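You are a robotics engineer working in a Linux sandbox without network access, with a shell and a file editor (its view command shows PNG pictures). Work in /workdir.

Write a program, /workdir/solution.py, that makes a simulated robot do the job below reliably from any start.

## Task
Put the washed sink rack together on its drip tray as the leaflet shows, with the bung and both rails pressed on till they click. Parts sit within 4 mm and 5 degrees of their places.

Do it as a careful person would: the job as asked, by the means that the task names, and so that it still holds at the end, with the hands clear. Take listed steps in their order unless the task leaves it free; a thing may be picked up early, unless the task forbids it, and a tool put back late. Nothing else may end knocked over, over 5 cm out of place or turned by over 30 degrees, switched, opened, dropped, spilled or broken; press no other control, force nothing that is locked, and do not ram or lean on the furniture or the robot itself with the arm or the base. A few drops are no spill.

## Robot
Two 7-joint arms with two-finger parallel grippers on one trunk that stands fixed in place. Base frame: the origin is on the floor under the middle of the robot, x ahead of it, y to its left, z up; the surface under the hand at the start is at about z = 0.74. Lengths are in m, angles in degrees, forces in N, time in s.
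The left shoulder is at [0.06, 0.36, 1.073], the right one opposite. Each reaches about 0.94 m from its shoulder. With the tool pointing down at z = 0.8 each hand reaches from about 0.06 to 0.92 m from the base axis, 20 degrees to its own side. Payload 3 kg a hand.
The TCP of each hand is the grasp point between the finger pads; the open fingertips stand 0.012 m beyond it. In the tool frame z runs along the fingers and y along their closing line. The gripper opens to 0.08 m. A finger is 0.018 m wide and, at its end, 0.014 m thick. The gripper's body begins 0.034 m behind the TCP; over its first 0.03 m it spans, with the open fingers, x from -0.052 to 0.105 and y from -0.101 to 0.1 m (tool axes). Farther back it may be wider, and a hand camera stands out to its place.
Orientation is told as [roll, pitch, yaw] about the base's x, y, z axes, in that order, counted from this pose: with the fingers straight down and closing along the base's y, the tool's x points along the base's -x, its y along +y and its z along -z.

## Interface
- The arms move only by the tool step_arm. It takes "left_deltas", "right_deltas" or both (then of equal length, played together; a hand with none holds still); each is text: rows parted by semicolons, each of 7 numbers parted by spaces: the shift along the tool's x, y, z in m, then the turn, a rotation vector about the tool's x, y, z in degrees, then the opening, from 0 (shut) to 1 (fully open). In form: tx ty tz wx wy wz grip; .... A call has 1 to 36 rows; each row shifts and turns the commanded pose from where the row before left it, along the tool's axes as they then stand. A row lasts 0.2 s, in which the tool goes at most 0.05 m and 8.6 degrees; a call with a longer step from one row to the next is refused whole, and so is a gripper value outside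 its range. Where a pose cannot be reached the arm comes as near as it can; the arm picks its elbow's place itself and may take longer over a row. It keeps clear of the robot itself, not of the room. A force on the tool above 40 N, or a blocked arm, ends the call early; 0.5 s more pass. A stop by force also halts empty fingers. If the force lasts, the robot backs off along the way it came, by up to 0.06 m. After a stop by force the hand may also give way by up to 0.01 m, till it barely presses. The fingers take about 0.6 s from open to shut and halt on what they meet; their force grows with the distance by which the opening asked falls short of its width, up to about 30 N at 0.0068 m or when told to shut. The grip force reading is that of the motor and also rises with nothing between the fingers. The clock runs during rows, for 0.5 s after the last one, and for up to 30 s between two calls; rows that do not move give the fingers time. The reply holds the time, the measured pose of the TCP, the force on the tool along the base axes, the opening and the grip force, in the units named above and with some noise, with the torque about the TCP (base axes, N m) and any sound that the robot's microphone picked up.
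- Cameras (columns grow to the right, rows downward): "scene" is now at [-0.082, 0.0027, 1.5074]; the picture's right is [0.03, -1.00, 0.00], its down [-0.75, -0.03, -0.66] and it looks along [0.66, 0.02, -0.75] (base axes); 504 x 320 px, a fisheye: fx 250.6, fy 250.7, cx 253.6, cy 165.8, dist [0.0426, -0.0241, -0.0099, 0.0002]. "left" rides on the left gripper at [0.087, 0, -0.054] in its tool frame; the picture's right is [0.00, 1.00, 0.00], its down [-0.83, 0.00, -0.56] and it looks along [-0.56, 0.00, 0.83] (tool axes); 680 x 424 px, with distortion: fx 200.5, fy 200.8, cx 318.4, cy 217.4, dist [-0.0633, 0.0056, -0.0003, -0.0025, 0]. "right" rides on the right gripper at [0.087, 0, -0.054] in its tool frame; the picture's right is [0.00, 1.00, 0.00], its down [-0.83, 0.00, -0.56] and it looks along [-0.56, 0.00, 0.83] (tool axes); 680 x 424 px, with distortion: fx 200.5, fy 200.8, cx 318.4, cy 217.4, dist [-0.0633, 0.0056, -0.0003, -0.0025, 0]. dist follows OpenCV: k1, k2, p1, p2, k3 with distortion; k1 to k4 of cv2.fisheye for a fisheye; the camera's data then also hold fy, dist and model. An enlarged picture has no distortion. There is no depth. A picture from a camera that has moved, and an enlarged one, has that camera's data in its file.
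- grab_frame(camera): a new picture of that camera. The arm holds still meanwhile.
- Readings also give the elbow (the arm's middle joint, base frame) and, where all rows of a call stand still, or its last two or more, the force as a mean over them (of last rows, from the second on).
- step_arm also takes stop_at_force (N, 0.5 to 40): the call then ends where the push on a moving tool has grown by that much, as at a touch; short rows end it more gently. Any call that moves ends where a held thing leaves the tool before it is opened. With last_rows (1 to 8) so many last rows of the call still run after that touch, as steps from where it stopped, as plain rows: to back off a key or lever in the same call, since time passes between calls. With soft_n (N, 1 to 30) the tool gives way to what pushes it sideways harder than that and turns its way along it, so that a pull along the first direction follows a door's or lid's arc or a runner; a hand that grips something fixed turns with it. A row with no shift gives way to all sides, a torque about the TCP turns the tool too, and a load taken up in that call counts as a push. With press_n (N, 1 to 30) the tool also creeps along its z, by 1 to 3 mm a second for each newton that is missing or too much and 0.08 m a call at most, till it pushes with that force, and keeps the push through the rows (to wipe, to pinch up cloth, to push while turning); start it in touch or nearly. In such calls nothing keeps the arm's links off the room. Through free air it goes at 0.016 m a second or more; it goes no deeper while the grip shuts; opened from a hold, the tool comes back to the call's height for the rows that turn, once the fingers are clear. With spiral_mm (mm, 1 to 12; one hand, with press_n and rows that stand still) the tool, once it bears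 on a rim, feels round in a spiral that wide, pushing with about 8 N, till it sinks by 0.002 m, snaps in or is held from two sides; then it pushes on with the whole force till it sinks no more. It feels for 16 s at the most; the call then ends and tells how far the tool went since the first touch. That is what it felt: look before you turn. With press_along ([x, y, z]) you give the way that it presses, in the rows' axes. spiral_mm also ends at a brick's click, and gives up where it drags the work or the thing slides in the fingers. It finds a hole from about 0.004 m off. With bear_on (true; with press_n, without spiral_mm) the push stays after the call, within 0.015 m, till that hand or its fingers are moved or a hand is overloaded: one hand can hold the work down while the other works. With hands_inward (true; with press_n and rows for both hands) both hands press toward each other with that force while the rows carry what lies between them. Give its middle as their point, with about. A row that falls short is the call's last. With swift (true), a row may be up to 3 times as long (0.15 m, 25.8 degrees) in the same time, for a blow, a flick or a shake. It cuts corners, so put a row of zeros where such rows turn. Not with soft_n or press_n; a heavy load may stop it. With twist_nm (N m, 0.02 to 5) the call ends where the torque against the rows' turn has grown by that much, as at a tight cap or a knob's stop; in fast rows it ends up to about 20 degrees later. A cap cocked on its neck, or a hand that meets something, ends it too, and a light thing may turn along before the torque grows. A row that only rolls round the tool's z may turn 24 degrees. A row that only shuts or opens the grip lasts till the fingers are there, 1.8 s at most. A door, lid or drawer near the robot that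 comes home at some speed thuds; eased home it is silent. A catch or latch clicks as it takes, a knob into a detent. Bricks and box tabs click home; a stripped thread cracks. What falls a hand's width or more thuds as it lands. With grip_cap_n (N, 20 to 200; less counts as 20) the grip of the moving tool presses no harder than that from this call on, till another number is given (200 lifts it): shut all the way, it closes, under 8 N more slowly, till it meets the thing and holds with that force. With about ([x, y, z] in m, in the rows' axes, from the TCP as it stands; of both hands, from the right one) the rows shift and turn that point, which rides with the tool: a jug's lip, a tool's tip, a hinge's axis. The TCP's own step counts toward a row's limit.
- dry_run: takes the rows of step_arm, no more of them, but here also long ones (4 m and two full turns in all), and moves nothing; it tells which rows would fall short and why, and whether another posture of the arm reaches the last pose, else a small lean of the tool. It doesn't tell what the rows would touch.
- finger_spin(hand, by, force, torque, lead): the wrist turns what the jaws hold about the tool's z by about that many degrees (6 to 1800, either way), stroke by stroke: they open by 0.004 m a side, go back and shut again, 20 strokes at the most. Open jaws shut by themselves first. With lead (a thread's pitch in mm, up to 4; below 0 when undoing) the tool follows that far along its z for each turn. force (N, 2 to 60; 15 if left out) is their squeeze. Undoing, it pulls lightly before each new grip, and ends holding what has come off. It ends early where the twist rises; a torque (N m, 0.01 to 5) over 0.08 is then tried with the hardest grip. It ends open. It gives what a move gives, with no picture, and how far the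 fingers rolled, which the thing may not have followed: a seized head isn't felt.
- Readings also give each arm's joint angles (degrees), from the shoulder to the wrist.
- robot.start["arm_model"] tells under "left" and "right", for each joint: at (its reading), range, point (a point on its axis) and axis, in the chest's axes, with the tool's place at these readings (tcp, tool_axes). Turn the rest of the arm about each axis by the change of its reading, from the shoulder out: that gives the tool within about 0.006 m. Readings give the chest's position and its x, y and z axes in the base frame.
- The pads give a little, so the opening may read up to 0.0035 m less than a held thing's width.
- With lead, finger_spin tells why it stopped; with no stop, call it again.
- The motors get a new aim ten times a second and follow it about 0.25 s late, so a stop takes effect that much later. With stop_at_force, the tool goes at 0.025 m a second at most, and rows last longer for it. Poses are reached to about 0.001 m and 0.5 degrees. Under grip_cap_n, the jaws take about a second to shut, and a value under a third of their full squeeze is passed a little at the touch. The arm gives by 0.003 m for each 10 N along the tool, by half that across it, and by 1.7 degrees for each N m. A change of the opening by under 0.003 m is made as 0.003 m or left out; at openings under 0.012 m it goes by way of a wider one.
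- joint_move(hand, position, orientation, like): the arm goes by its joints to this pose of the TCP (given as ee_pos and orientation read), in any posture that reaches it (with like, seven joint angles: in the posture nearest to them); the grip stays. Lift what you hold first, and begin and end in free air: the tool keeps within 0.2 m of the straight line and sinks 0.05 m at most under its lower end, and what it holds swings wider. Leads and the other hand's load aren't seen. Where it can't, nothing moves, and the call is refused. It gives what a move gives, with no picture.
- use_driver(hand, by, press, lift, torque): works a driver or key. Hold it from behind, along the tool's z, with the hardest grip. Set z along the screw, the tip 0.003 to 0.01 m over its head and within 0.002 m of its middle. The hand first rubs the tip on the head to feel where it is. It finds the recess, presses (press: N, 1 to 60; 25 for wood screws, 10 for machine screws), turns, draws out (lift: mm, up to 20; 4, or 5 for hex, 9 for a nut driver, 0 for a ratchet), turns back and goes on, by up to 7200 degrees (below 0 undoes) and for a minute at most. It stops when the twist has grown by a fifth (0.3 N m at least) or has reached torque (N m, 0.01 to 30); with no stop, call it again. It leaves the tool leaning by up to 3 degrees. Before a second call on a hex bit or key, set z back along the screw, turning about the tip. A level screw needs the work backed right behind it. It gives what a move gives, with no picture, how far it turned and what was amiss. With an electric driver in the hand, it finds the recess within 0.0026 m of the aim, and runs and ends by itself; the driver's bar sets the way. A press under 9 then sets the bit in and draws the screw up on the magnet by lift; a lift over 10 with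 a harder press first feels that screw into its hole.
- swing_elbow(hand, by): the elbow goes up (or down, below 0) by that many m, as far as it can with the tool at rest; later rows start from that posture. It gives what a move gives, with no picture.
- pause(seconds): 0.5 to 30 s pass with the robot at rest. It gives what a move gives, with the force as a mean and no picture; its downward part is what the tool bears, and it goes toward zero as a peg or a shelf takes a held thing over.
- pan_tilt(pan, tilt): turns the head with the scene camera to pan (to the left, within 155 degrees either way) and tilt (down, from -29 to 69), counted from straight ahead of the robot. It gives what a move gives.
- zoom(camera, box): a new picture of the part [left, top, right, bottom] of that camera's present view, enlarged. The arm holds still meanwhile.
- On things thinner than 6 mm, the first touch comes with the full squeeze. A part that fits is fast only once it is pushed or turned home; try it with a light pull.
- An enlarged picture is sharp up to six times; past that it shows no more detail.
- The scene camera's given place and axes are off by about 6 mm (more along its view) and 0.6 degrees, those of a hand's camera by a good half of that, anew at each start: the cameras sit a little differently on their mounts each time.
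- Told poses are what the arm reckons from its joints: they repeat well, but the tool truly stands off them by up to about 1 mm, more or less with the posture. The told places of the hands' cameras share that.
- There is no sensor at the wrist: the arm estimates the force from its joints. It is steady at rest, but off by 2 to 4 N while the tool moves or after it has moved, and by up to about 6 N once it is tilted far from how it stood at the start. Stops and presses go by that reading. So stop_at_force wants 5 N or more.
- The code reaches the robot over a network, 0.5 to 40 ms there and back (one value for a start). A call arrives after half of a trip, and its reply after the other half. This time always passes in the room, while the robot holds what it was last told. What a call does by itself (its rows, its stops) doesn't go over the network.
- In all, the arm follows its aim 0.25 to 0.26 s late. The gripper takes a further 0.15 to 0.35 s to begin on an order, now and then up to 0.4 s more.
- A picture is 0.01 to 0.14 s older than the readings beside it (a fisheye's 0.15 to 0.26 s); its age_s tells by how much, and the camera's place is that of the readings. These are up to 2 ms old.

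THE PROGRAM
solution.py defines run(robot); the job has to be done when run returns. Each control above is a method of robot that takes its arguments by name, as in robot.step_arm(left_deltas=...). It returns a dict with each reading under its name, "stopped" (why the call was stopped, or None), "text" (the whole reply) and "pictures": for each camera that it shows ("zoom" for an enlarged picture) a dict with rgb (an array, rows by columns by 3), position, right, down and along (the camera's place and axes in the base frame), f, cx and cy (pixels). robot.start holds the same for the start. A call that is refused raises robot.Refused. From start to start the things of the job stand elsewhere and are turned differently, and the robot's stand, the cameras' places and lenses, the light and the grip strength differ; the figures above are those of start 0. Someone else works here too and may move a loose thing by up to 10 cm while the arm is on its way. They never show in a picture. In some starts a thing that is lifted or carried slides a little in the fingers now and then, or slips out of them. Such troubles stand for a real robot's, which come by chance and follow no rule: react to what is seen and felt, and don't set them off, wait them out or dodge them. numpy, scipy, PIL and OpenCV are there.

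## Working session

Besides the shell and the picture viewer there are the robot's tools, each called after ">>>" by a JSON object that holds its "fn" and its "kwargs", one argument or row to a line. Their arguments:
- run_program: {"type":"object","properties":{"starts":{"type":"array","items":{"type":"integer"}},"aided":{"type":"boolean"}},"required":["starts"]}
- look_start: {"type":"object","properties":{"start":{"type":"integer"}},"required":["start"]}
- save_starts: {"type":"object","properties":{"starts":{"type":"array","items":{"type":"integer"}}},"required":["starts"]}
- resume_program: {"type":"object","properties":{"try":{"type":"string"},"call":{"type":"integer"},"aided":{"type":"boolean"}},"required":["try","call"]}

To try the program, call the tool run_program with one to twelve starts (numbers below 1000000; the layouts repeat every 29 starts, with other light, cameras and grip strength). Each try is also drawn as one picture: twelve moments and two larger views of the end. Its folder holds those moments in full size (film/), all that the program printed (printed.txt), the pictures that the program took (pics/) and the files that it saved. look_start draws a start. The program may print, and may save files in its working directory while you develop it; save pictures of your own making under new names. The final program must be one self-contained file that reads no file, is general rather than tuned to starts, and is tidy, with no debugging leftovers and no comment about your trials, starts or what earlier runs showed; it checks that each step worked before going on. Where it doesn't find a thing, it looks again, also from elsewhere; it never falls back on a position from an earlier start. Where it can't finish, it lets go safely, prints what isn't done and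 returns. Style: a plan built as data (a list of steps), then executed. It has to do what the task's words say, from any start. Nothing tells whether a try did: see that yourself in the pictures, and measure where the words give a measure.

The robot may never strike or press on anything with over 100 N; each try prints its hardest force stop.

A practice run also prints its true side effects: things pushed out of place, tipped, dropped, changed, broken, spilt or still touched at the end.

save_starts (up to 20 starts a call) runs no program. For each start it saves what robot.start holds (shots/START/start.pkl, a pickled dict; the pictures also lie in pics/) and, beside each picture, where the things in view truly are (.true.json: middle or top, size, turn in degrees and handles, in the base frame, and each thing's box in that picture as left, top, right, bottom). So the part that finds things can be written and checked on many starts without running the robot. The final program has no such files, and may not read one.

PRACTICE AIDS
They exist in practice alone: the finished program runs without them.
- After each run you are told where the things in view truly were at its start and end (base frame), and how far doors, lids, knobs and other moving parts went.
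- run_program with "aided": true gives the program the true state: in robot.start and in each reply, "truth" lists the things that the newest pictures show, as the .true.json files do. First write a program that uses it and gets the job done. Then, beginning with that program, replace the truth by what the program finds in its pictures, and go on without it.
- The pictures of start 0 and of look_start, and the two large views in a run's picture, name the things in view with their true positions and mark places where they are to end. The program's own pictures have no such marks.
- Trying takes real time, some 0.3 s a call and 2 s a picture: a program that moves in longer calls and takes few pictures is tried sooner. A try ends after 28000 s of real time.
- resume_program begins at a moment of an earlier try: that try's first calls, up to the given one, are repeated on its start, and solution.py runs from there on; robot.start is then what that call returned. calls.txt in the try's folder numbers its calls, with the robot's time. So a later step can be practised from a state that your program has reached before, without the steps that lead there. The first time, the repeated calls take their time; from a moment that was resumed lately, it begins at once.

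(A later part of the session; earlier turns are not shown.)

```bash
cd /workdir; cat src/a_poses.py src/b_shapes.py
```

```text
"""Puts the sink rack together on its drip tray, in the leaflet's order.

Every part has a small solid model. The hand cameras find the parts by colour and
locate them by fitting the models' edges; a part is located once more in the fingers,
together with its seat, just before it goes in. Lengths are in mm, angles in degrees,
and a pose is a 4x4 matrix in the robot's base frame.
"""
import functools
import itertools
import re
from dataclasses import dataclass

import cv2
import numpy as np
from scipy.optimize import least_squares
from scipy.spatial import KDTree
from scipy.spatial.transform import Rotation

# ---------------------------------------------------------------------------- poses

X, Y, Z = np.eye(3)
NONE = np.zeros(3)
inv = np.linalg.inv
norm = np.linalg.norm


def twist(six):
    """The pose with this shift and rotation vector."""
    pose = np.eye(4)
    pose[:3, :3] = cv2.Rodrigues(np.radians(np.asarray(six[3:], float)))[0]
    pose[:3, 3] = six[:3]
    return pose


def untwist(pose):
    return np.r_[pose[:3, 3], Rotation.from_matrix(pose[:3, :3]).as_rotvec(degrees=True)]


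def shift(x=0.0, y=0.0, z=0.0):
    return twist([x, y, z, 0, 0, 0])


def spin(axis, degrees, about=NONE):
    return shift(*about) @ twist([0, 0, 0, *(axis * degrees)]) @ shift(*np.negative(about))


def moved(pose, points):
    points = np.asarray(points, float)
    return cv2.transform(points.reshape(1, -1, 3), pose[:3]).reshape(points.shape) if points.size else points


def moved_by_each(poses, points):
    return points @ poses[:, :3, :3].transpose(0, 2, 1) + poses[:, None, :3, 3]


def dot(vectors, others):
    return np.einsum("...i,...i->...", vectors, others)


def unit(vectors):
    return vectors / np.maximum(np.sqrt(dot(vectors, vectors)), 1e-9)[..., None]


def heading(pose):
    return np.degrees(np.arctan2(pose[1, 0], pose[0, 0]))


def upright_at(pose):
    return shift(*pose[:3, 3]) @ spin(Z, heading(pose))


def spread_out(points, count):
    """Indices of `count` points that lie far from each other."""
    chosen, gap = [], norm(points - points.mean(0), axis=1)
    for _ in range(min(count, len(points))):
        chosen.append(gap.argmax())
        to_new = norm(points - points[chosen[-1]], axis=1)
        gap = to_new if len(chosen) == 1 else np.minimum(gap, to_new)
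    return np.array(chosen)


def box_corners(box, grow=0):
    """A box is a row of its low corner and its high corner."""
    return np.array(list(itertools.product(*zip(box[:3] - grow, box[3:] + grow))))


def box_gaps(points, boxes):
    """Signed distance from each point to each box."""
    over = np.maximum(boxes[:, :3] - points[:, None], points[:, None] - boxes[:, 3:])
    return norm(np.maximum(over, 0), axis=2) + np.minimum(over.max(2), 0)


def box_pair_gaps(boxes, others, pose):
    """How far each of the other boxes, placed at `pose`, stands off the faces of each box."""
    middles = moved(pose, (others[:, :3] + others[:, 3:]) / 2)
    halves = (others[:, 3:] - others[:, :3]) / 2 @ np.abs(pose[:3, :3]).T
    return (np.maximum(boxes[:, None, :3] - middles, middles - boxes[:, None, 3:]) - halves).max(2)


def behind_boxes(points, eye, boxes, pose, grow):
    """Which points the boxes, grown a little and placed at `pose`, hide from `eye`."""
    local = moved(inv(pose), points)
    ray = moved(inv(pose), eye) - local
    ray[np.abs(ray) < 1e-6] = 1e-6
    low = (boxes[:, :3] - grow - local[:, None]) / ray[:, None]
    high = (boxes[:, 3:] + grow - local[:, None]) / ray[:, None]
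    enter, leave = np.minimum(low, high).max(2), np.maximum(low, high).min(2)
    return ((enter < leave) & (leave > 0) & (enter < 1)).any(1)


DOWN = spin(Y, 180)
HALF_TURN = spin(Z, 180)

# --------------------------------------------------------------------------- shapes
# A shape's origin is the middle of its foot (a rod's: of its axis), x runs along it.

TABLE = 740.0
TRAY_FLOOR, POCKET_TOP = 4.0, 15.6
LEFT_POCKET, RIGHT_POCKET = (0, 150), (0, -80)
HOLDER_POCKET, DRAIN = (45, -137), (-60, -137)
END_HEIGHT, NOTCH_PITCH, NOTCH_DEPTH, NOTCH_BACK = 50.0, 26.0, 11.0, 6.5
RAIL_HEIGHT, ROD_HALF, ROD_RADIUS, ROD_CHAMFER = 14.0, 121.0, 5.0, 1.0
REST_PITCH, BLOCK_PITCH = 32.0, 40.0


class Shape:
    """Edges that a camera can see, boxes that take up room, and marks that fix its pose.

    Its probes show its colour, and the points of its margin don't. Its flips are the half turns
    that change only its finer edges.
    """

    def __init__(self, colour, spacing=3.0, bright_top=False):
        self.colour, self.spacing, self.bright_top = colour, spacing, bright_top
        self.rows, self.boxes, self.marks, self.probes, self.margin, self.flips = [], [], [], [], [], []

    def line(self, start, end, face, other_face, radius=0.0):
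        """An edge between two faces, given by their normals."""
        start, way = np.array(start, float), np.subtract(end, start)
        count = max(2, int(norm(way) / self.spacing))
        for share in (np.arange(count) + 1) / (count + 1):
            self.rows.append(np.r_[start + share * way, unit(way), face, other_face, radius])

    def tube(self, start, end, radius):
        """The two outlines of a cylinder."""
        for side in (1, -1):
            self.line(start, end, NONE, NONE, side * radius)

    def ring(self, centre, radius, cap, outward, axis=Z, count=24):
        """A round edge; `cap` and `outward` give the signs of its two faces' normals."""
        for angle in np.arange(count) * 2 * np.pi / count:
            spoke = np.cos(angle) * Y + np.sin(angle) * np.cross(axis, Y)
            self.rows.append(np.r_[centre + radius * spoke, np.cross(axis, spoke),
                                   cap * axis, outward * spoke, 0])

    def frame(self, centre, half_x, half_y, cap, outward, corner=0.0):
        """A level rectangle of edges."""
        for side in (1, -1):
            for along, across, length, width in ((X, Y, half_x, half_y), (Y, X, half_y, half_x)):
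                middle, arm = centre + side * width * across, (length - corner) * along
                self.line(middle - arm, middle + arm, cap * Z, outward * side * across)

    def posts(self, half_x, half_y, top):
        for i, j in itertools.product((1, -1), repeat=2):
            self.line((i * half_x, j * half_y, 0), (i * half_x, j * half_y, top), i * X, j * Y)

    def box(self, xs, ys, zs):
        self.boxes.append([min(xs), min(ys), min(zs), max(xs), max(ys), max(zs)])

    def block(self, half_x, half_y, top):
        self.frame(top * Z, half_x, half_y, 1, 1)
        self.frame(NONE, half_x, half_y, -1, 1)
        self.posts(half_x, half_y, top)
        self.box((-half_x, half_x), (-half_y, half_y), (0, top))

    def pocket(self, centre, half_x, half_y, wall, top, corner=1.0):
        """Four walls round an opening."""
        x, y = centre
        self.frame(np.r_[x, y, top], half_x, half_y, 1, -1, corner)
        self.frame(np.r_[x, y, top], half_x + wall, half_y + wall, 1, 1, corner)
        for side in (1, -1):
            self.box((x + side * half_x, x + side * (half_x + wall)), (y - half_y, y + half_y), (0, top))
            self.box((x - half_x, x + half_x), (y + side * half_y, y + side * (half_y + wall)), (0, top))

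    def finish(self):
        rows, self.boxes = np.array(self.rows), np.array(self.boxes, float)
        self.points, self.tangents, self.radii = rows[:, :3], rows[:, 3:6], rows[:, 12]
        self.faces = rows[:, 6:12].reshape(-1, 2, 3)
        clouds = []
        for box in self.boxes:
            axes = [np.linspace(a, b, 2 + int((b - a) / (5 if b - a < 260 else 10)))
                    for a, b in zip(box[:3], box[3:])]
            clouds.append(np.stack(np.meshgrid(*axes), -1).reshape(-1, 3))
        cloud = np.concatenate(clouds)
        self.cloud = cloud[box_gaps(cloud, self.boxes).min(1) > -0.01]
        self.low, self.high = self.cloud.min(0), self.cloud.max(0)
        self.middle = (self.low + self.high) / 2
        self.corners = box_corners(np.r_[self.low, self.high])
        inner = self.cloud - np.clip((self.cloud - self.middle) * 0.3, -3, 3)
        self.probes = np.array(self.probes) if self.probes else inner[spread_out(inner, 28)]
        self.marks = np.array(self.marks) if self.marks else self.probes[:4]
        self.radius = norm(self.high - self.middle)
        pairs = [(i, i + bit) for i in range(8) for bit in (1, 2, 4) if not i & bit]
        self.box_edges = np.concatenate([box_corners(box)[pairs] for box in self.boxes])
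        return self


def tray_shape():
    shape = Shape("white", 5, bright_top=True)
    shape.pocket((0, 0), 108, 171, 4, 17.7, corner=14)
    shape.box((-108, 108), (-171, 171), (0, TRAY_FLOOR))
    shape.spacing = 4
    shape.pocket(LEFT_POCKET, 98.65, 12.6, 3.8, POCKET_TOP)
    shape.pocket(RIGHT_POCKET, 98.65, 12.6, 3.8, POCKET_TOP)
    shape.pocket(HOLDER_POCKET, 35.6, 25.6, 2.85, POCKET_TOP)
    shape.ring(np.r_[DRAIN, POCKET_TOP], 14, 1, 1)
    shape.ring(np.r_[DRAIN, POCKET_TOP], 9.4, 1, -1)
    shape.box(np.add(DRAIN[0], (-10, 10)), np.add(DRAIN[1], (-10, 10)), (0, POCKET_TOP))
    for side, share in itertools.product((1, -1), np.linspace(-0.8, 0.8, 5)):
        shape.margin += [(side * 126, share * 175, 9), (share * 112, side * 189, 9)]
    shape.flips = [HALF_TURN]
    return shape


def end_shape():
    """Its notches are open toward +y."""
    shape, top, floor = Shape("blue"), END_HEIGHT - 0.3, END_HEIGHT - NOTCH_DEPTH
    length, side, back = 97.9, 11.9, -NOTCH_BACK
    shape.frame(NONE, length, side, -1, 1)
    shape.posts(length, side, top)
    shape.line((-length, -side, top), (length, -side, top), Z, -Y)
    shape.box((-length, length), (-side, side), (0, floor))
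    shape.box((-length, length), (-side, back), (floor, top))
    cuts = [-length, *(i * NOTCH_PITCH + half for i in range(-3, 4) for half in (-5.5, 5.5)), length]
    for a, b in zip(cuts[::2], cuts[1::2]):
        shape.line((a, side, top), (b, side, top), Z, Y)
        shape.box((a, b), (-side, side), (floor, top))
    for a, b in zip(cuts[1::2], cuts[2::2]):
        shape.line((a, back, top), (b, back, top), Z, Y)
        shape.line((a, side, floor), (b, side, floor), Z, Y)
        for x, face in ((a, X), (b, -X)):
            shape.line((x, back, top), (x, side, top), Z, face)
            shape.line((x, side, floor), (x, side, top), Y, face)
    for way in (1, -1):
        shape.line((way * length, -side, top), (way * length, side, top), Z, way * X)
        shape.tube((way * 91, 0, top), (way * 91, 0, top + 8), 3.35)
        shape.ring(np.r_[way * 91, 0, top], 3.35, 0, 1, count=12)
        shape.box((way * 88.6, way * 93.4), (-2.4, 2.4), (top, top + 10))
    shape.flips = [spin(axis, 180, top / 2 * Z) for axis in (X, Y, Z)]
    return shape


def rail_shape():
    shape = Shape("blue")
    shape.block(100, 12.03, RAIL_HEIGHT)
    for x, radius in ((91, 3.7), (-91, 3.7), (39, 3.33), (-39, 3.33)):
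        shape.ring(np.r_[x, 0, RAIL_HEIGHT], radius, 1, 0, count=20)
    return shape


def holder_shape():
    shape = Shape("blue")
    shape.pocket((0, 0), 32, 22, 3, 89.2, corner=5)
    shape.frame(NONE, 35, 25, -1, 1, corner=5)
    shape.box((-32, 32), (-22, 22), (0, 3))
    for i, j in itertools.product((1, -1), repeat=2):
        shape.tube((i * 30, j * 20, 2), (i * 30, j * 20, 86), 5)
    shape.flips = [spin(X, 180, 44.6 * Z)]
    return shape


def divider_shape():
    shape = Shape("white")
    shape.block(31, 1.6, 104.5)
    shape.block(1.6, 21.1, 85)
    # Its foot is mostly in shadow.
    shape.probes = [(x, 0, z) for z in (102, 55, 88, 72) for x in (-28, 28, -17, 17)] + [(0, 0, 94), (0, 0, 102)]
    shape.probes += [(0, y, 84) for y in (-19, -10, 10, 19)]
    return shape


def bung_shape():
    shape = Shape("red", 1.5)
    shape.ring(25 * Z, 11, 1, 0, count=32)
    shape.ring(22.8 * Z, 13, 1, 1, count=32)
    shape.ring(8.7 * Z, 13, -1, 1, count=32)
    shape.ring(0.5 * Z, 8.7, -1, 1)
    shape.tube(8.7 * Z, 22.8 * Z, 13)
    shape.tube(1 * Z, 8 * Z, 8.85)
    for half_x, half_y in ((12, 5), (9.2, 9.2), (5, 12)):
        shape.box((-half_x, half_x), (-half_y, half_y), (8.7, 24.5))
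    shape.box((-6, 6), (-6, 6), (0, 8.7))
    shape.marks = [NONE, 25 * Z]
    return shape


def hoop_shape():
    shape = Shape("steel", 2)
    shape.tube((-29, 0, 65), (29, 0, 65), 2.97)
    shape.box((-35, 35), (-2.1, 2.1), (62.9, 67.1))
    for way in (1, -1):
        shape.tube((way * 39, 0, 1), (way * 39, 0, 55), 2.97)
        shape.ring(np.r_[way * 39, 0, 0.3], 2.9, -1, 1)
        shape.box((way * 36.9, way * 41.1), (-2.1, 2.1), (0, 61))
    return shape


def rod_shape():
    shape = Shape("steel")
    shape.tube(-ROD_HALF * X, ROD_HALF * X, ROD_RADIUS)
    for way in (1, -1):
        shape.ring(way * (ROD_HALF - ROD_CHAMFER) * X, ROD_RADIUS, way, 1, axis=X, count=32)
    for half_y, half_z in ((4.6, 1.9), (1.9, 4.6)):
        shape.box((-ROD_HALF, ROD_HALF), (-half_y, half_y), (-half_z, half_z))
    shape.marks = [-ROD_HALF * X, ROD_HALF * X]
    return shape


def block_shape():
    """The wooden block that the hoops stand in."""
    shape = Shape("wood")
    shape.block(55, 35, 15.5)
    return shape


def rest_shape():
    """The notched wooden rest that the rods lie on."""
    shape = Shape("wood", 4)
    cuts = [-124, *(i * REST_PITCH + half for i in range(-3, 4) for half in (-5.4, 5.4)), 124]
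    for y in (80, -80):
        shape.frame(y * Y, 124, 10, 0, 1)
        shape.box((-124, 124), (y - 10, y + 10), (0, 14))
        for a, b in zip(cuts[::2], cuts[1::2]):
            shape.frame(np.r_[(a + b) / 2, y, 18.7], (b - a) / 2, 10, 1, 1)
            shape.box((a, b), (y - 10, y + 10), (14, 18.7))
            shape.probes += [((a + b) / 2, y + aside, 18.7) for aside in (-5, 5)]
    shape.box((-10, 10), (-70, 70), (0, 5.5))
    return shape


def leaflet_shape():
    shape = Shape("white", 6)
    shape.line((0, -210, 0), (0, 210, 0), -X, NONE)
    for y in (210, -210):
        shape.line((0, y, 0), (0, y, 200), -X, NONE)
    shape.box((0, 2), (-210, 210), (0, 290))
    shape.probes = [(0, y, z) for y in range(-200, 201, 25) for z in (5, 30)]
    return shape


SHAPES = {make.__name__.removesuffix("_shape"): make().finish() for make in (
    tray_shape, end_shape, rail_shape, holder_shape, divider_shape, bung_shape,
    hoop_shape, rod_shape, block_shape, rest_shape, leaflet_shape)}

FINGERTIPS = 12.0
HAND_BODY = np.array([
    [-20, -100, -48, 20, 100, -35], [-30, -102, -112, 30, 102, -48], [-62, -62, -280, 62, 62, -112],
    [-55, -18, -88, -28, 18, -46], [72, -14, -88, 110, 14, -50], [25, -6, -105, 75, 6, -66]], float)


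def finger_boxes(opening):
    """The room that the fingers take up, in the tool's frame."""
    boxes = []
    for half_x, inner, outer, low, high in ((9, 0, 14.3, -9, 11), (11, 4, 20, -17, -9), (12.5, 8, 25.5, -35, -17)):
        boxes.append([-half_x, opening / 2 + inner, low, half_x, opening / 2 + outer, high])
        boxes.append([-half_x, -opening / 2 - outer, low, half_x, -opening / 2 - inner, high])
    return np.array(boxes)


@dataclass(eq=False)
class Thing:
    kind: str
    pose: np.ndarray

    @property
    def shape(self):
        return SHAPES[self.kind]

    @property
    def middle(self):
        return moved(self.pose, self.shape.middle)

    @property
    def corners(self):
        return moved(self.pose, self.shape.corners)

    @property
    def cloud(self):
        return moved(self.pose, self.shape.cloud)

    @property
    def tipped(self):
        return bool(self.pose[2, 2] < 0.85)

    @property
    def extent(self):
        """What a picture of the thing should show; a rod may have slid along its axis."""
        return moved(self.pose, self.shape.corners * (1.2 if self.kind == "rod" else 1, 1, 1))
```

```bash
cd /workdir; cat src/c_seeing.py
```

```text
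# --------------------------------------------------------------------------- seeing

CELL = 2.0

# How far off a thing may be, in three shifts and three turns: on the table, anywhere, and between the pads.
FLAT, FREE, HELD = np.array([[1, 1, 0, 0, 0, 1], [1, 1, 1, 0.5, 0.5, 0.5], [1.5, 0.4, 1.5, 0.8, 1.5, 0.4]])

# The nearness to an edge that speaks neither for a pose nor against it.
UNDECIDED = 0.3


class Picture:
    """An undistorted picture of a hand's camera."""

    def __init__(self, shot, arm):
        self.rgb = cv2.GaussianBlur(shot["rgb"].astype(np.float32), (0, 0), 0.9)
        self.told_focus, self.centre = shot["f"], np.array([shot["cx"], shot["cy"]])
        self.size = np.array(self.rgb.shape[1::-1])
        self.arm, self.hand = arm, np.r_[HAND_BODY[:1], finger_boxes(arm.opening)]
        self.tool = camera_pose(shot) @ inv(arm.told_mount)
        self.tool[:3, 3] = arm.pose[:3, 3]
        self.maps, self.known_edges = {}, None

    @property
    def camera(self):
        return self.tool @ self.arm.mount

    @property
    def focus(self):
        return self.told_focus * self.arm.zoom

    def pixels(self, points):
        local = moved(inv(self.camera), points)
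        scale = self.focus / np.maximum(local[..., 2], 1.0)
        return np.stack([self.centre[i] + local[..., i] * scale for i in (0, 1)], -1)

    def inside(self, pixels, margin=0):
        x, y = pixels[..., 0], pixels[..., 1]
        return (x >= margin) & (y >= margin) & (x <= self.size[0] - 1 - margin) & (y <= self.size[1] - 1 - margin)

    def lookup(self, image, pixels, outside, *channel):
        column, row = (np.clip(pixels[..., i] + 0.5, 0, self.size[i] - 1).astype(int) for i in (0, 1))
        return np.where(self.inside(pixels), image[(row, column, *channel)], outside)

    def plan(self, image, corner, cells, outside):
        """The image as it lies on a level grid of CELL-sized cells that begins at `corner`."""
        grid = np.c_[CELL * X, CELL * Y, corner - self.camera[:3, 3]]
        lens = np.array([[self.focus, 0, self.centre[0]], [0, self.focus, self.centre[1]], [0, 0, 1]])
        return cv2.warpPerspective(image, lens @ self.camera[:3, :3].T @ grid, cells,
                                   flags=cv2.INTER_NEAREST | cv2.WARP_INVERSE_MAP, borderValue=outside)

    def sample(self, pixels):
        return cv2.remap(self.rgb, pixels.astype(np.float32), None, cv2.INTER_CUBIC, borderMode=cv2.BORDER_REPLICATE)

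    def behind_hand(self, points):
        return behind_boxes(points, self.camera[:3, 3], self.hand, self.tool, 2.5)

    def mask(self, boxes, pose):
        """The pixels that these boxes cover."""
        mask = np.zeros(self.rgb.shape[:2], np.uint8)
        for box in boxes:
            outline = np.clip(self.pixels(moved(pose, box_corners(box, 2))), -3e4, 3e4).astype(np.int32)
            cv2.fillConvexPoly(mask, cv2.convexHull(outline), 1)
        return mask > 0

    def tint(self, colour):
        """How well each pixel fits a colour, judged against the table's; undecided on the hand."""
        if colour not in self.maps:
            logs = np.log((self.rgb + 6) / (self.arm.table_colour + 6))
            red, blue, light = logs[..., 0] - logs[..., 1], logs[..., 2] - logs[..., 1], logs[..., 1]
            cold = blue - red
            margins = {"blue": [(cold - 0.5) / 0.06],
                       "red": [(red - 0.35) / 0.06],
                       "wood": [(-cold - 0.1) / 0.04, (0.3 - red) / 0.05, (light + 0.1) / 0.1],
                       "white": [(cold - 0.15) / 0.04, (0.55 - cold) / 0.05, (light - 0.15) / 0.1],
                       "steel": [(cold - 0.15) / 0.05, (0.55 - cold) / 0.05]}[colour]
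            fits = 0.5 + 0.5 * np.tanh(np.min(margins, axis=0))
            self.maps[colour] = np.where(self.mask(self.hand, self.tool), 0.45, fits).astype(np.float32)
        return self.maps[colour]

    def unexplained(self, colour, known):
        """The tint, undecided where a known thing accounts for it or may hide it; white looks much like steel."""
        tint = self.tint(colour).copy()
        for thing in known:
            covered = self.mask(thing.shape.boxes, thing.pose)
            most = {(colour, colour): 0.45, ("steel", "white"): 0.6}.get((colour, thing.shape.colour), 1)
            tint[covered] = np.clip(tint[covered], 0.45, most)
        return tint

    def edge_map(self, blur):
        """Nearness to an edge, for eight directions of it."""
        if blur not in self.maps:
            slope_x, slope_y = (cv2.Sobel(self.rgb, -1, *order) / 8 for order in ((1, 0), (0, 1)))
            whole, layers = np.sqrt((slope_x ** 2 + slope_y ** 2).sum(2)), []
            disc = cv2.getStructuringElement(cv2.MORPH_ELLIPSE, (2 * blur - 1,) * 2)
            for angle in np.arange(8) * np.pi / 8:
                slope = norm(slope_y * np.cos(angle) - slope_x * np.sin(angle), axis=2)
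                strength = (slope / (whole + 1e-3)) ** 6 * slope ** 2 / (slope ** 2 + (4 * np.median(whole)) ** 2)
                layers.append(cv2.GaussianBlur(cv2.dilate(strength, disc), (0, 0), blur / 2))
            self.maps[blur] = np.dstack(layers).astype(np.float16)
        return self.maps[blur]

    def account_for(self, things):
        """Notes for each pixel the directions of these things' edges there; the leaflet's print runs every way."""
        self.known_edges = np.zeros((*self.rgb.shape[:2], 2), np.float32)
        width = int(7 * self.focus / (self.camera[2, 3] - TABLE)) + 3
        lines = np.concatenate([self.pixels(moved(thing.pose, thing.shape.box_edges)) for thing in things])
        for start, end in sorted(np.clip(lines, -3e4, 3e4), key=lambda line: norm(line[1] - line[0])):
            cv2.line(self.known_edges, start.astype(int), end.astype(int), unit(end - start).tolist(), width)
        for thing in things:
            if thing.kind == "leaflet":
                self.known_edges[self.mask(thing.shape.boxes, thing.pose)] = 1e3

    def nearness(self, pixels, ways, blur, skew):
        """How near the pixels are to an edge that runs their way, unless a known thing has one there within `skew`."""
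        direction = np.round(np.arctan2(ways[..., 1], ways[..., 0]) * 8 / np.pi).astype(int) % 8
        nearness = self.lookup(self.edge_map(blur), pixels, UNDECIDED, direction)
        if self.known_edges is not None:
            known = np.stack([self.lookup(self.known_edges, pixels, 0, i) for i in (0, 1)], -1)
            nearness[(np.abs(dot(known, unit(ways))) > np.cos(np.radians(skew))) & (nearness > UNDECIDED)] = UNDECIDED
        return nearness


def model_edges(thing, picture, others):
    """The thing's edge points that the picture should show, and the ways along and across each."""
    shape, eye, turn = thing.shape, picture.camera[:3, 3], thing.pose[:3, :3]
    points, along = moved(thing.pose, shape.points), shape.tangents @ turn.T
    across = np.cross(along, points - eye)
    apart = np.maximum(norm(across, axis=1), 2 * np.abs(shape.radii) + 1e-6)
    across = unit(across)
    points = points + across * (shape.radii / np.sqrt(1 - (shape.radii / apart) ** 2))[:, None]
    if shape.bright_top:
        across *= -np.sign(dot(shape.faces[:, 1] @ turn.T, across))[:, None]
    sight = unit(eye - points)
    facing = dot(shape.faces @ turn.T, sight[:, None]).max(1) > 0.1
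    seen = (facing | (shape.radii != 0)) & picture.inside(picture.pixels(points), 5)
    seen &= np.abs(dot(along, sight)) < 0.96
    seen[seen] = ~picture.behind_hand(points[seen])
    for other in [thing] + [other for other in others if other is not thing]:
        if seen.any():
            grow = -0.3 if other is thing else 0.7
            bounds = np.r_[other.shape.low, other.shape.high][None]
            near = seen.copy()
            near[seen] = behind_boxes(points[seen], eye, bounds, other.pose, 1)
            seen[near] = ~behind_boxes(points[near], eye, other.shape.boxes, other.pose, grow)
    return points[seen], along[seen], across[seen]


def edge_offers(picture, points, along, across, reach, rising):
    """For each point the strongest edges within `reach` across it: offsets, weights, mm per pixel.

    With `rising`, only edges count at which the picture gets brighter along `across`.
    """
    pixels = picture.pixels(points)
    tangent = unit(picture.pixels(points + 0.1 * along) - pixels)
    normal = tangent[:, ::-1] * (1, -1)
    scale = dot(picture.pixels(points + 0.1 * across) - pixels, normal) / 0.1
    normal, scale = normal * np.sign(scale)[:, None], np.abs(scale)
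    span = np.minimum(reach * scale + 2, 90)
    steps = int(np.clip(2 * span.max(), 8, 70))
    ticks = np.arange(-steps, steps + 1) * (span / steps)[:, None]
    lines = pixels[:, None] + ticks[..., None] * normal[:, None]
    profile = np.mean([picture.sample(lines + aside * tangent[:, None]) for aside in range(-2, 3)], axis=0)
    tick = (span / steps)[:, None]
    change = profile[:, 2:] - profile[:, :-2]
    slope = np.sqrt(dot(change, change)) / (2 * tick)
    before, peak, after = slope[:, :-2], slope[:, 1:-1], slope[:, 2:]
    where = ticks[:, 2:-2] + tick * (before - after) / (2 * np.minimum(before - 2 * peak + after, -1e-6))
    floor = np.clip(3 * np.quantile(slope, 0.25), 1.2, 3.0)
    weight = np.where((peak > before) & (peak >= after), peak ** 2 / (peak ** 2 + (1.3 * floor) ** 2), 0)
    weight *= (peak > floor) * (0.7 + 0.3 * peak / peak.max(1, keepdims=True).clip(1e-6))
    if rising:
        weight *= dot(change[:, 1:-1], np.ones(3)) > 0
    best = np.argsort(-weight, axis=1)[:, :8]
    return np.take_along_axis(where, best, 1) / scale[:, None], np.take_along_axis(weight, best, 1), 1 / scale


@dataclass
class Fit:
    """A move, and the share and the number of the model's edge points that the pictures bear out."""
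    move: np.ndarray
    support: float = 0.0
    count: int = 0


def best_shift(slopes, offsets, weights, spread, reach):
    """Searches all over `spread` for the move that puts the most points on edges."""
    random = np.random.default_rng(0)
    some = random.permutation(len(slopes))[:400]
    slopes, offsets, weights = (values[some].astype(np.float32) for values in (slopes, offsets, weights))
    misses = -0.5 * (np.linspace(-reach, reach, 121, dtype=np.float32) - offsets[..., None]) ** 2
    rows, to_cells = 121 * np.arange(len(some), dtype=np.int32), slopes.T.copy() * np.float32(60 / reach)
    travel = np.sqrt((slopes ** 2).mean(0)) + 1e-9
    moves = random.uniform(-2.2, 2.2, (4000, 6)) * spread
    moves[0] = 0
    for blur in np.geomspace(max(reach / 7, 0.5), 0.3, 5):
        table = (weights[..., None] * np.exp(misses / np.float32(blur ** 2))).max(1)
        table[:, [0, -1]] = 0
        cells = np.clip(np.einsum("ij,jk->ik", moves.astype(np.float32), to_cells) + 60.5, 0, 120).astype(np.int32)
        scores = table.take(cells + rows).mean(1) - 0.004 * ((moves / spread) ** 2).sum(1)
        best = moves[np.argsort(-scores)[:60]]
        noise = random.normal(size=(1440, 6)) * np.minimum(0.5 * blur / travel, 0.5 * spread)
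        moves = np.r_[best, np.repeat(best, 24, axis=0) + noise]
    return best[0]


def fit(group, pictures, spread, others=(), about=None):
    """The move that lays the edges of a group of things on those in the pictures.

    `spread` tells how far off the group may be: three shifts and three turns in the frame `about`.
    """
    about = upright_at(group[0].pose) if about is None else about
    spread = np.maximum(spread, 1e-3)
    radius = max(norm(thing.corners - about[:3, 3], axis=1).max() for thing in group)
    wide = np.clip(2.5 * np.hypot(spread[:3].max(), np.radians(spread[3:].max()) * radius), 2, 16)
    move, rest = np.zeros(6), [other for other in others if other not in group]
    for stage, reach in enumerate((wide, 2.0, 1.2)):
        trial = [Thing(thing.kind, about @ twist(move) @ inv(about) @ thing.pose) for thing in group]
        parts = []
        for picture, thing in itertools.product(pictures, trial):
            points, along, across = model_edges(thing, picture, trial + rest)
            if len(points):
                way = across @ about[:3, :3]
                slopes = np.c_[way, np.radians(np.cross(moved(inv(about), points) - move[:3], way))]
                parts.append((slopes, *edge_offers(picture, points, along, across, reach, thing.shape.bright_top)))
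        if sum(len(part[0]) for part in parts) < 12:
            return Fit(np.eye(4))
        slopes, offsets, weights, pixel = map(np.concatenate, zip(*parts))
        if stage == 0:
            move = best_shift(slopes, offsets, weights, spread, reach)
            continue
        step = np.zeros(6)
        for blur in (0.6, 0.5, 0.4, 0.3) if stage == 1 else (0.35, 0.3, 0.25, 0.25):
            blur = np.hypot(blur, 0.45 * pixel)
            near = weights * np.exp(-0.5 * ((offsets - (slopes @ step)[:, None]) / blur[:, None]) ** 2)
            total = near.sum(1) + 1e-9
            trusted = slopes.T * total / (total + 0.25) / (1.0 + (2 * pixel) ** 2)
            pull = trusted @ ((near * offsets).sum(1) / total)
            step = np.linalg.solve(trusted @ slopes + np.diag(spread ** -2.0), pull - move / spread ** 2)
        move = move + step
    return Fit(about @ twist(move) @ inv(about), np.minimum(total, 1).mean(), len(total))


def best_fit(group, pictures, tries, others, about=None, margin=0.04):
    """Fits from several starts, each a move and a spread; a later one has to be better by `margin`."""
    best, rest = None, [other for other in others if other not in group]
    for lead, spread in tries:
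        found = fit([Thing(thing.kind, lead @ thing.pose) for thing in group], pictures, spread, rest, about)
        if not best or (found.support > best.support + margin and found.count > 0.7 * best.count):
            best = Fit(found.move @ lead, found.support, found.count)
    return best


def right_way_round(thing, pictures, others):
    """The thing, or a flipped one in its stead if the pictures bear that out better."""
    if not thing.shape.flips:
        return thing
    rest, offers = [other for other in others if other is not thing], []
    for flip in [np.eye(4), *thing.shape.flips]:
        pose = thing.pose @ flip
        found = fit([Thing(thing.kind, pose)], pictures, FREE, rest, shift(*thing.middle))
        evidence = (found.support - 0.4) * found.count
        offers.append((evidence - 5, Thing(thing.kind, found.move @ pose)) if offers else (evidence, thing))
    note("  flips", thing.kind, np.round([offer[0] for offer in offers]))  #dev
    return max(offers, key=lambda offer: offer[0])[1]


def near_and_far(*spread):
    return [(np.eye(4), times * np.array(spread)) for times in (1, 3)]


def rod_slide(rod, picture):
    """The move along its axis that lays the rod's nearer end on the first edge across it, or None."""
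    eye = moved(inv(rod.pose), picture.camera[:3, 3])
    way, ticks = np.sign(eye[0]), np.arange(-25, 25, 0.2)
    angles = np.arctan2(eye[2], eye[1]) + np.radians(np.linspace(-45, 45, 9))
    arc = np.c_[np.full(9, way * (ROD_HALF - ROD_CHAMFER)), ROD_RADIUS * np.cos(angles), ROD_RADIUS * np.sin(angles)]
    colours = picture.sample(picture.pixels(moved(rod.pose, arc + way * ticks[:, None, None] * X)))
    slope = np.median(norm(colours[4:] - colours[:-4], axis=2), axis=1)
    peaks = np.flatnonzero((slope[:-1] > 11) & (slope[:-1] >= slope[1:]))
    places, strong = ticks[peaks + 2], slope[peaks] > slope.max() / 4
    if not strong.any():
        return None
    # Faint edges are reflections, unless they lie just before a strong one.
    return shift(*way * places[places > places[strong][0] - 3.1][0] * rod.pose[:3, 0])


def locate(part, picture, tries, others, about=None, margin=0.04):
    """Fits one part in a close picture."""
    found = best_fit([part], [picture], tries, others, about, margin)
    if part.kind != "rod":
        return found
    slide = rod_slide(Thing("rod", found.move @ part.pose), picture)
    note("  slide", None if slide is None else slide[:3, 3])  #dev
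    return Fit(found.move) if slide is None else Fit(slide @ found.move, found.support, found.count)


def colour_share(thing, pictures, others=()):
    """How much of the thing's place shows its colour, where nothing else is in the way."""
    shares = []
    for picture in pictures:
        points = moved(thing.pose, thing.shape.probes)
        seen = picture.inside(picture.pixels(points)) & ~picture.behind_hand(points)
        for other in others:
            if other is not thing:
                seen &= ~behind_boxes(points, picture.camera[:3, 3], other.shape.boxes, other.pose, 0)
        shares.extend(picture.lookup(picture.tint(thing.shape.colour), picture.pixels(points[seen]), 0))
    return np.mean(shares) if len(shares) else 0.0


def poses_by_colour(shape, pictures, area, stance, turns, known):
    """The poses in `area` (x range, y range) where the pictures show the shape's colour, with their scores."""
    size, (low, high) = 2 * shape.radius, np.transpose(area)
    corner, cells = low - size, tuple(int(count) for count in (high - low + 2 * size) / CELL + 2)
    axes = [np.arange(*limits, 4.0 if size < 400 else 6.0) for limits in area]
    places = np.stack(np.meshgrid(*axes, [0.0]), -1).reshape(-1, 3)
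    core = moved(stance, shape.probes[norm(shape.probes - np.mean(shape.probes, 0), axis=1).argmin()])
    views = [(picture, picture.unexplained(shape.colour, known)) for picture in pictures]
    hits = np.array([picture.lookup(cv2.dilate(tint, np.ones((5, 5))), picture.pixels(places + core[2] * Z), 0.45)
                     for picture, tint in views])
    places, hits = places[hits.max(0) > 0.6], hits.mean(0)[hits.max(0) > 0.6]

    @functools.cache
    def tint_plan(height):
        votes = np.array([picture.plan(tint - 0.45, np.r_[corner, height], cells, 0) for picture, tint in views])
        return 0.45 + votes.sum(0) / (np.count_nonzero(votes, axis=0) + 1).astype(np.float32)

    def tint_at(spots):
        first, steps = (np.round(values[:, :2] / CELL).astype(int) @ (1, cells[0])
                        for values in (places - (*corner, 0), np.array(spots)))
        return np.mean([tint_plan(2 * round(spot[2] / 2)).take(first + step) for spot, step in zip(spots, steps)], 0)

    # A small thing has other colours round it.
    circle = [spin(Z, turn)[:3, 0] * 0.7 * size + TABLE * Z for turn in range(0, 360, 45)]
    around = tint_at(circle) / 2 * (size < 300)
    order = np.argsort(around - hits)[:2500 if size < 400 else None]
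    places, around = places[order], around[order]
    poses = np.array([spin(Z, turn) @ shift(-core[0], -core[1]) @ stance for turn in turns])
    colour = np.array([tint_at(moved(pose, shape.probes)) for pose in poses]) - around
    if shape.margin:
        colour -= [tint_at(moved(pose, shape.margin)) for pose in poses]
    turn_of, place_of = np.unravel_index(np.argsort(-colour.ravel())[:2000], colour.shape)
    poses = poses[turn_of]
    poses[:, :3, 3] += places[place_of]
    return poses, colour[turn_of, place_of]


def edge_scores(shape, poses, pictures):
    """For each pose, how near the shape's edges come to those in the pictures."""
    # A short shape can be turned further and still lie along an edge.
    some, skew = spread_out(shape.points, 90), 6 if shape.radius > 100 else 22
    rotate = poses[:, :3, :3].transpose(0, 2, 1)
    points, along = moved_by_each(poses, shape.points[some]), shape.tangents[some] @ rotate
    faces, gain = [shape.faces[some, i] @ rotate for i in (0, 1)], np.zeros(len(poses))
    for picture in pictures:
        shown = picture.inside(picture.pixels(points[:, :12])).any(1)
        if shown.any():
            sight = picture.camera[:3, 3] - points[shown]
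            facing = np.maximum(*(dot(face[shown], sight) for face in faces)) >= 0
            outline = points[shown] - unit(np.cross(along[shown], sight)) * shape.radii[some, None]
            pixels = picture.pixels(outline)
            blur = int(np.clip(2.2 * picture.focus / np.median(norm(sight[:, :12], axis=2)), 2, 8))
            nearness = picture.nearness(pixels, picture.pixels(outline + along[shown]) - pixels, blur, skew)
            gain[shown] += (facing * (nearness - UNDECIDED)).sum(1) / facing.sum(1).clip(1)
    return gain / len(pictures)


def distinct(shape, poses, count, apart):
    """The first few poses that differ from each other."""
    marks, left, chosen = moved_by_each(poses, shape.marks), np.ones(len(poses), bool), []
    while left.any() and len(chosen) < count:
        chosen.append(left.argmax())
        left &= norm(marks - marks[chosen[-1]], axis=2).max(1) > apart
    return poses[chosen]


def likely_poses(kind, pictures, area, stance, turns, count, known=()):
    """A few distinct poses that fit the kind's colour and edges best."""
    shape = SHAPES[kind]
    poses, colour = poses_by_colour(shape, pictures, area, stance, turns, known)
    if not len(poses):
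        return []
    return list(distinct(shape, poses[np.argsort(-colour - edge_scores(shape, poses, pictures))], count, 12))


def ground_under(things, spot):
    """A function that gives the height of the table and the things on it, for points round `spot`."""
    corner, heights = spot[:2] - 500, np.full((1000, 1000), TABLE, np.float32)
    boxes = [moved(thing.pose, box_corners(box))
             for thing in things if thing.kind != "leaflet" for box in thing.shape.boxes]
    for corners in sorted(boxes, key=lambda corners: corners[:, 2].max()):
        outline = np.round(corners[:, :2] - corner).astype(np.int32)
        cv2.fillConvexPoly(heights, cv2.convexHull(outline), corners[:, 2].max())
    return lambda points: cv2.remap(heights, (points[..., :2] - corner).astype(np.float32), None,
                                    cv2.INTER_NEAREST, borderMode=cv2.BORDER_REPLICATE)


def settle(shape, turns, places, ground, tip):
    """The shape's poses at rest with its middle over `places`: it tips downhill, at first by `tip` at a time."""
    some, poses = spread_out(shape.points, 80), np.tile(np.eye(4), (len(turns), 1, 1))
    for angle in [*np.geomspace(tip, 0.3, int(4 * np.log(4 * tip))), 0]:
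        rotate = turns.transpose(0, 2, 1)
        points, along = (shape.points[some] - shape.middle) @ rotate, shape.tangents[some] @ rotate
        points -= unit(Z - along * along[..., 2:]) * np.abs(shape.radii[some, None])
        heights = ground(points + places[:, None]) - points[..., 2]
        contacts = points[np.arange(len(points)), heights.argmax(1)]
        turns = Rotation.from_rotvec(angle * unit(np.cross(contacts, Z)), degrees=True).as_matrix() @ turns
    poses[:, :3, :3], poses[:, :3, 3] = turns, np.c_[places[:, :2], heights.max(1)] - turns @ shape.middle
    return poses


def fallen_poses(guess, pictures, scatters, known):
    """The likeliest of the guess and many resting poses round it, and their scores; good ones are varied on and on."""
    shape, spot = guess.shape, guess.middle
    random, ground, count = np.random.default_rng(), ground_under(known, spot), 2500
    tints = [picture.unexplained(shape.colour, known) for picture in pictures]
    for picture in pictures:
        picture.account_for(known)

    def scores(poses):
        probes = moved_by_each(poses, shape.probes)
        colours = [picture.lookup(tint, picture.pixels(probes), 0.45) for picture, tint in zip(pictures, tints)]
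        return np.mean(colours, axis=(0, 2)) / 2 + edge_scores(shape, poses, pictures)

    def ranked(batches):
        return np.concatenate(batches)[np.argsort(-np.concatenate([scores(batch) for batch in batches]))]

    batches = [guess.pose[None]]
    for scatter in scatters:
        tumbled = Rotation.random(count, random).as_matrix()
        unturned = Rotation.from_rotvec(random.normal(0, 0.25, (count // 4, 1)) * Z).as_matrix() @ guess.pose[:3, :3]
        batches += [settle(shape, turns, random.normal(spot, scatter, (len(turns), 3)), ground, tip)
                    for turns, tip in ((tumbled, 20), (unturned, 0.6))]
    poses = ranked(batches)
    for noise in (4, 2.5, 1.5, 0.7):
        best = distinct(shape, poses, 50, 2 * noise)
        poses = best[random.integers(len(best), size=count)]
        slides = random.normal(0, noise * shape.radius / 50, (count, 1)) * poses[:, :3, 0]
        places = random.normal(poses[:, :3] @ np.r_[shape.middle, 1] + slides, noise)
        turns = Rotation.from_rotvec(random.normal(0, noise / shape.radius, (count, 3))).as_matrix()
        poses = ranked([best, settle(shape, turns @ poses[:, :3, :3], places, ground, 3)])
    best = distinct(shape, poses, 6, 5)
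    return best, scores(best)


def table_colour(pictures):
    grid = np.stack(np.meshgrid(np.arange(520, 900, 6), np.arange(-550, 700, 6), [TABLE]), -1).reshape(-1, 3)
    samples = []
    for picture in pictures:
        pixels = picture.pixels(grid)
        column, row = pixels[picture.inside(pixels)].astype(int).T
        samples.extend(picture.rgb[row, column])
    samples = np.array(samples)
    warmth = np.log((samples[:, 0] + 6) / (samples[:, 2] + 6))
    return np.median(samples[warmth > np.quantile(warmth, 0.6)], axis=0)


def calibrate(arm, tray, pictures):
    """Corrects the camera's mount and focus and the tray's pose; gives how far the worst view was off before."""
    sightings, worst = [], 0.0
    for picture in pictures:
        found = fit([tray], [picture], np.array([3, 3, 3, 0.5, 0.5, 0.7]))
        if found.count > 150 and found.support > 0.35:
            pose = found.move @ tray.pose
            points, along, across = model_edges(Thing("tray", pose), picture, ())
            worst = max(worst, norm(moved(inv(found.move), points) - points, axis=1).mean())
            offsets, weights, pixel = edge_offers(picture, points, along, across, 1.2, rising=True)
            weights *= np.exp(-0.5 * (offsets / 0.5) ** 2)
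            offset = offsets[np.arange(len(points)), weights.argmax(1)]
            sightings.append((picture.tool, moved(inv(pose), points), across @ pose[:3, :3],
                              moved(inv(picture.camera), points + offset[:, None] * across),
                              weights.max(1) / np.hypot(0.5, pixel)))
    if len(sightings) < 2:
        return np.inf

    def tray_pose(values):
        return tray.pose @ twist([*values[7:9], 0, 0, 0, values[9]])

    def misses(values):
        result = [values[:7] / (3, 3, 3, 0.5, 0.5, 0.5, 0.005)]
        for tool, points, across, seen, weight in sightings:
            camera = inv(tray_pose(values)) @ tool @ arm.mount @ twist(values[:6])
            rays = moved(camera, seen * (1, 1, 1 + values[6]))
            result.append(dot(rays - points, across) * weight)
        return np.concatenate(result)

    values = least_squares(misses, np.zeros(10), loss="soft_l1", x_scale="jac").x
    arm.mount, arm.zoom = arm.mount @ twist(values[:6]), arm.zoom * (1 + values[6])
    tray.pose = tray_pose(values)
    return worst
```

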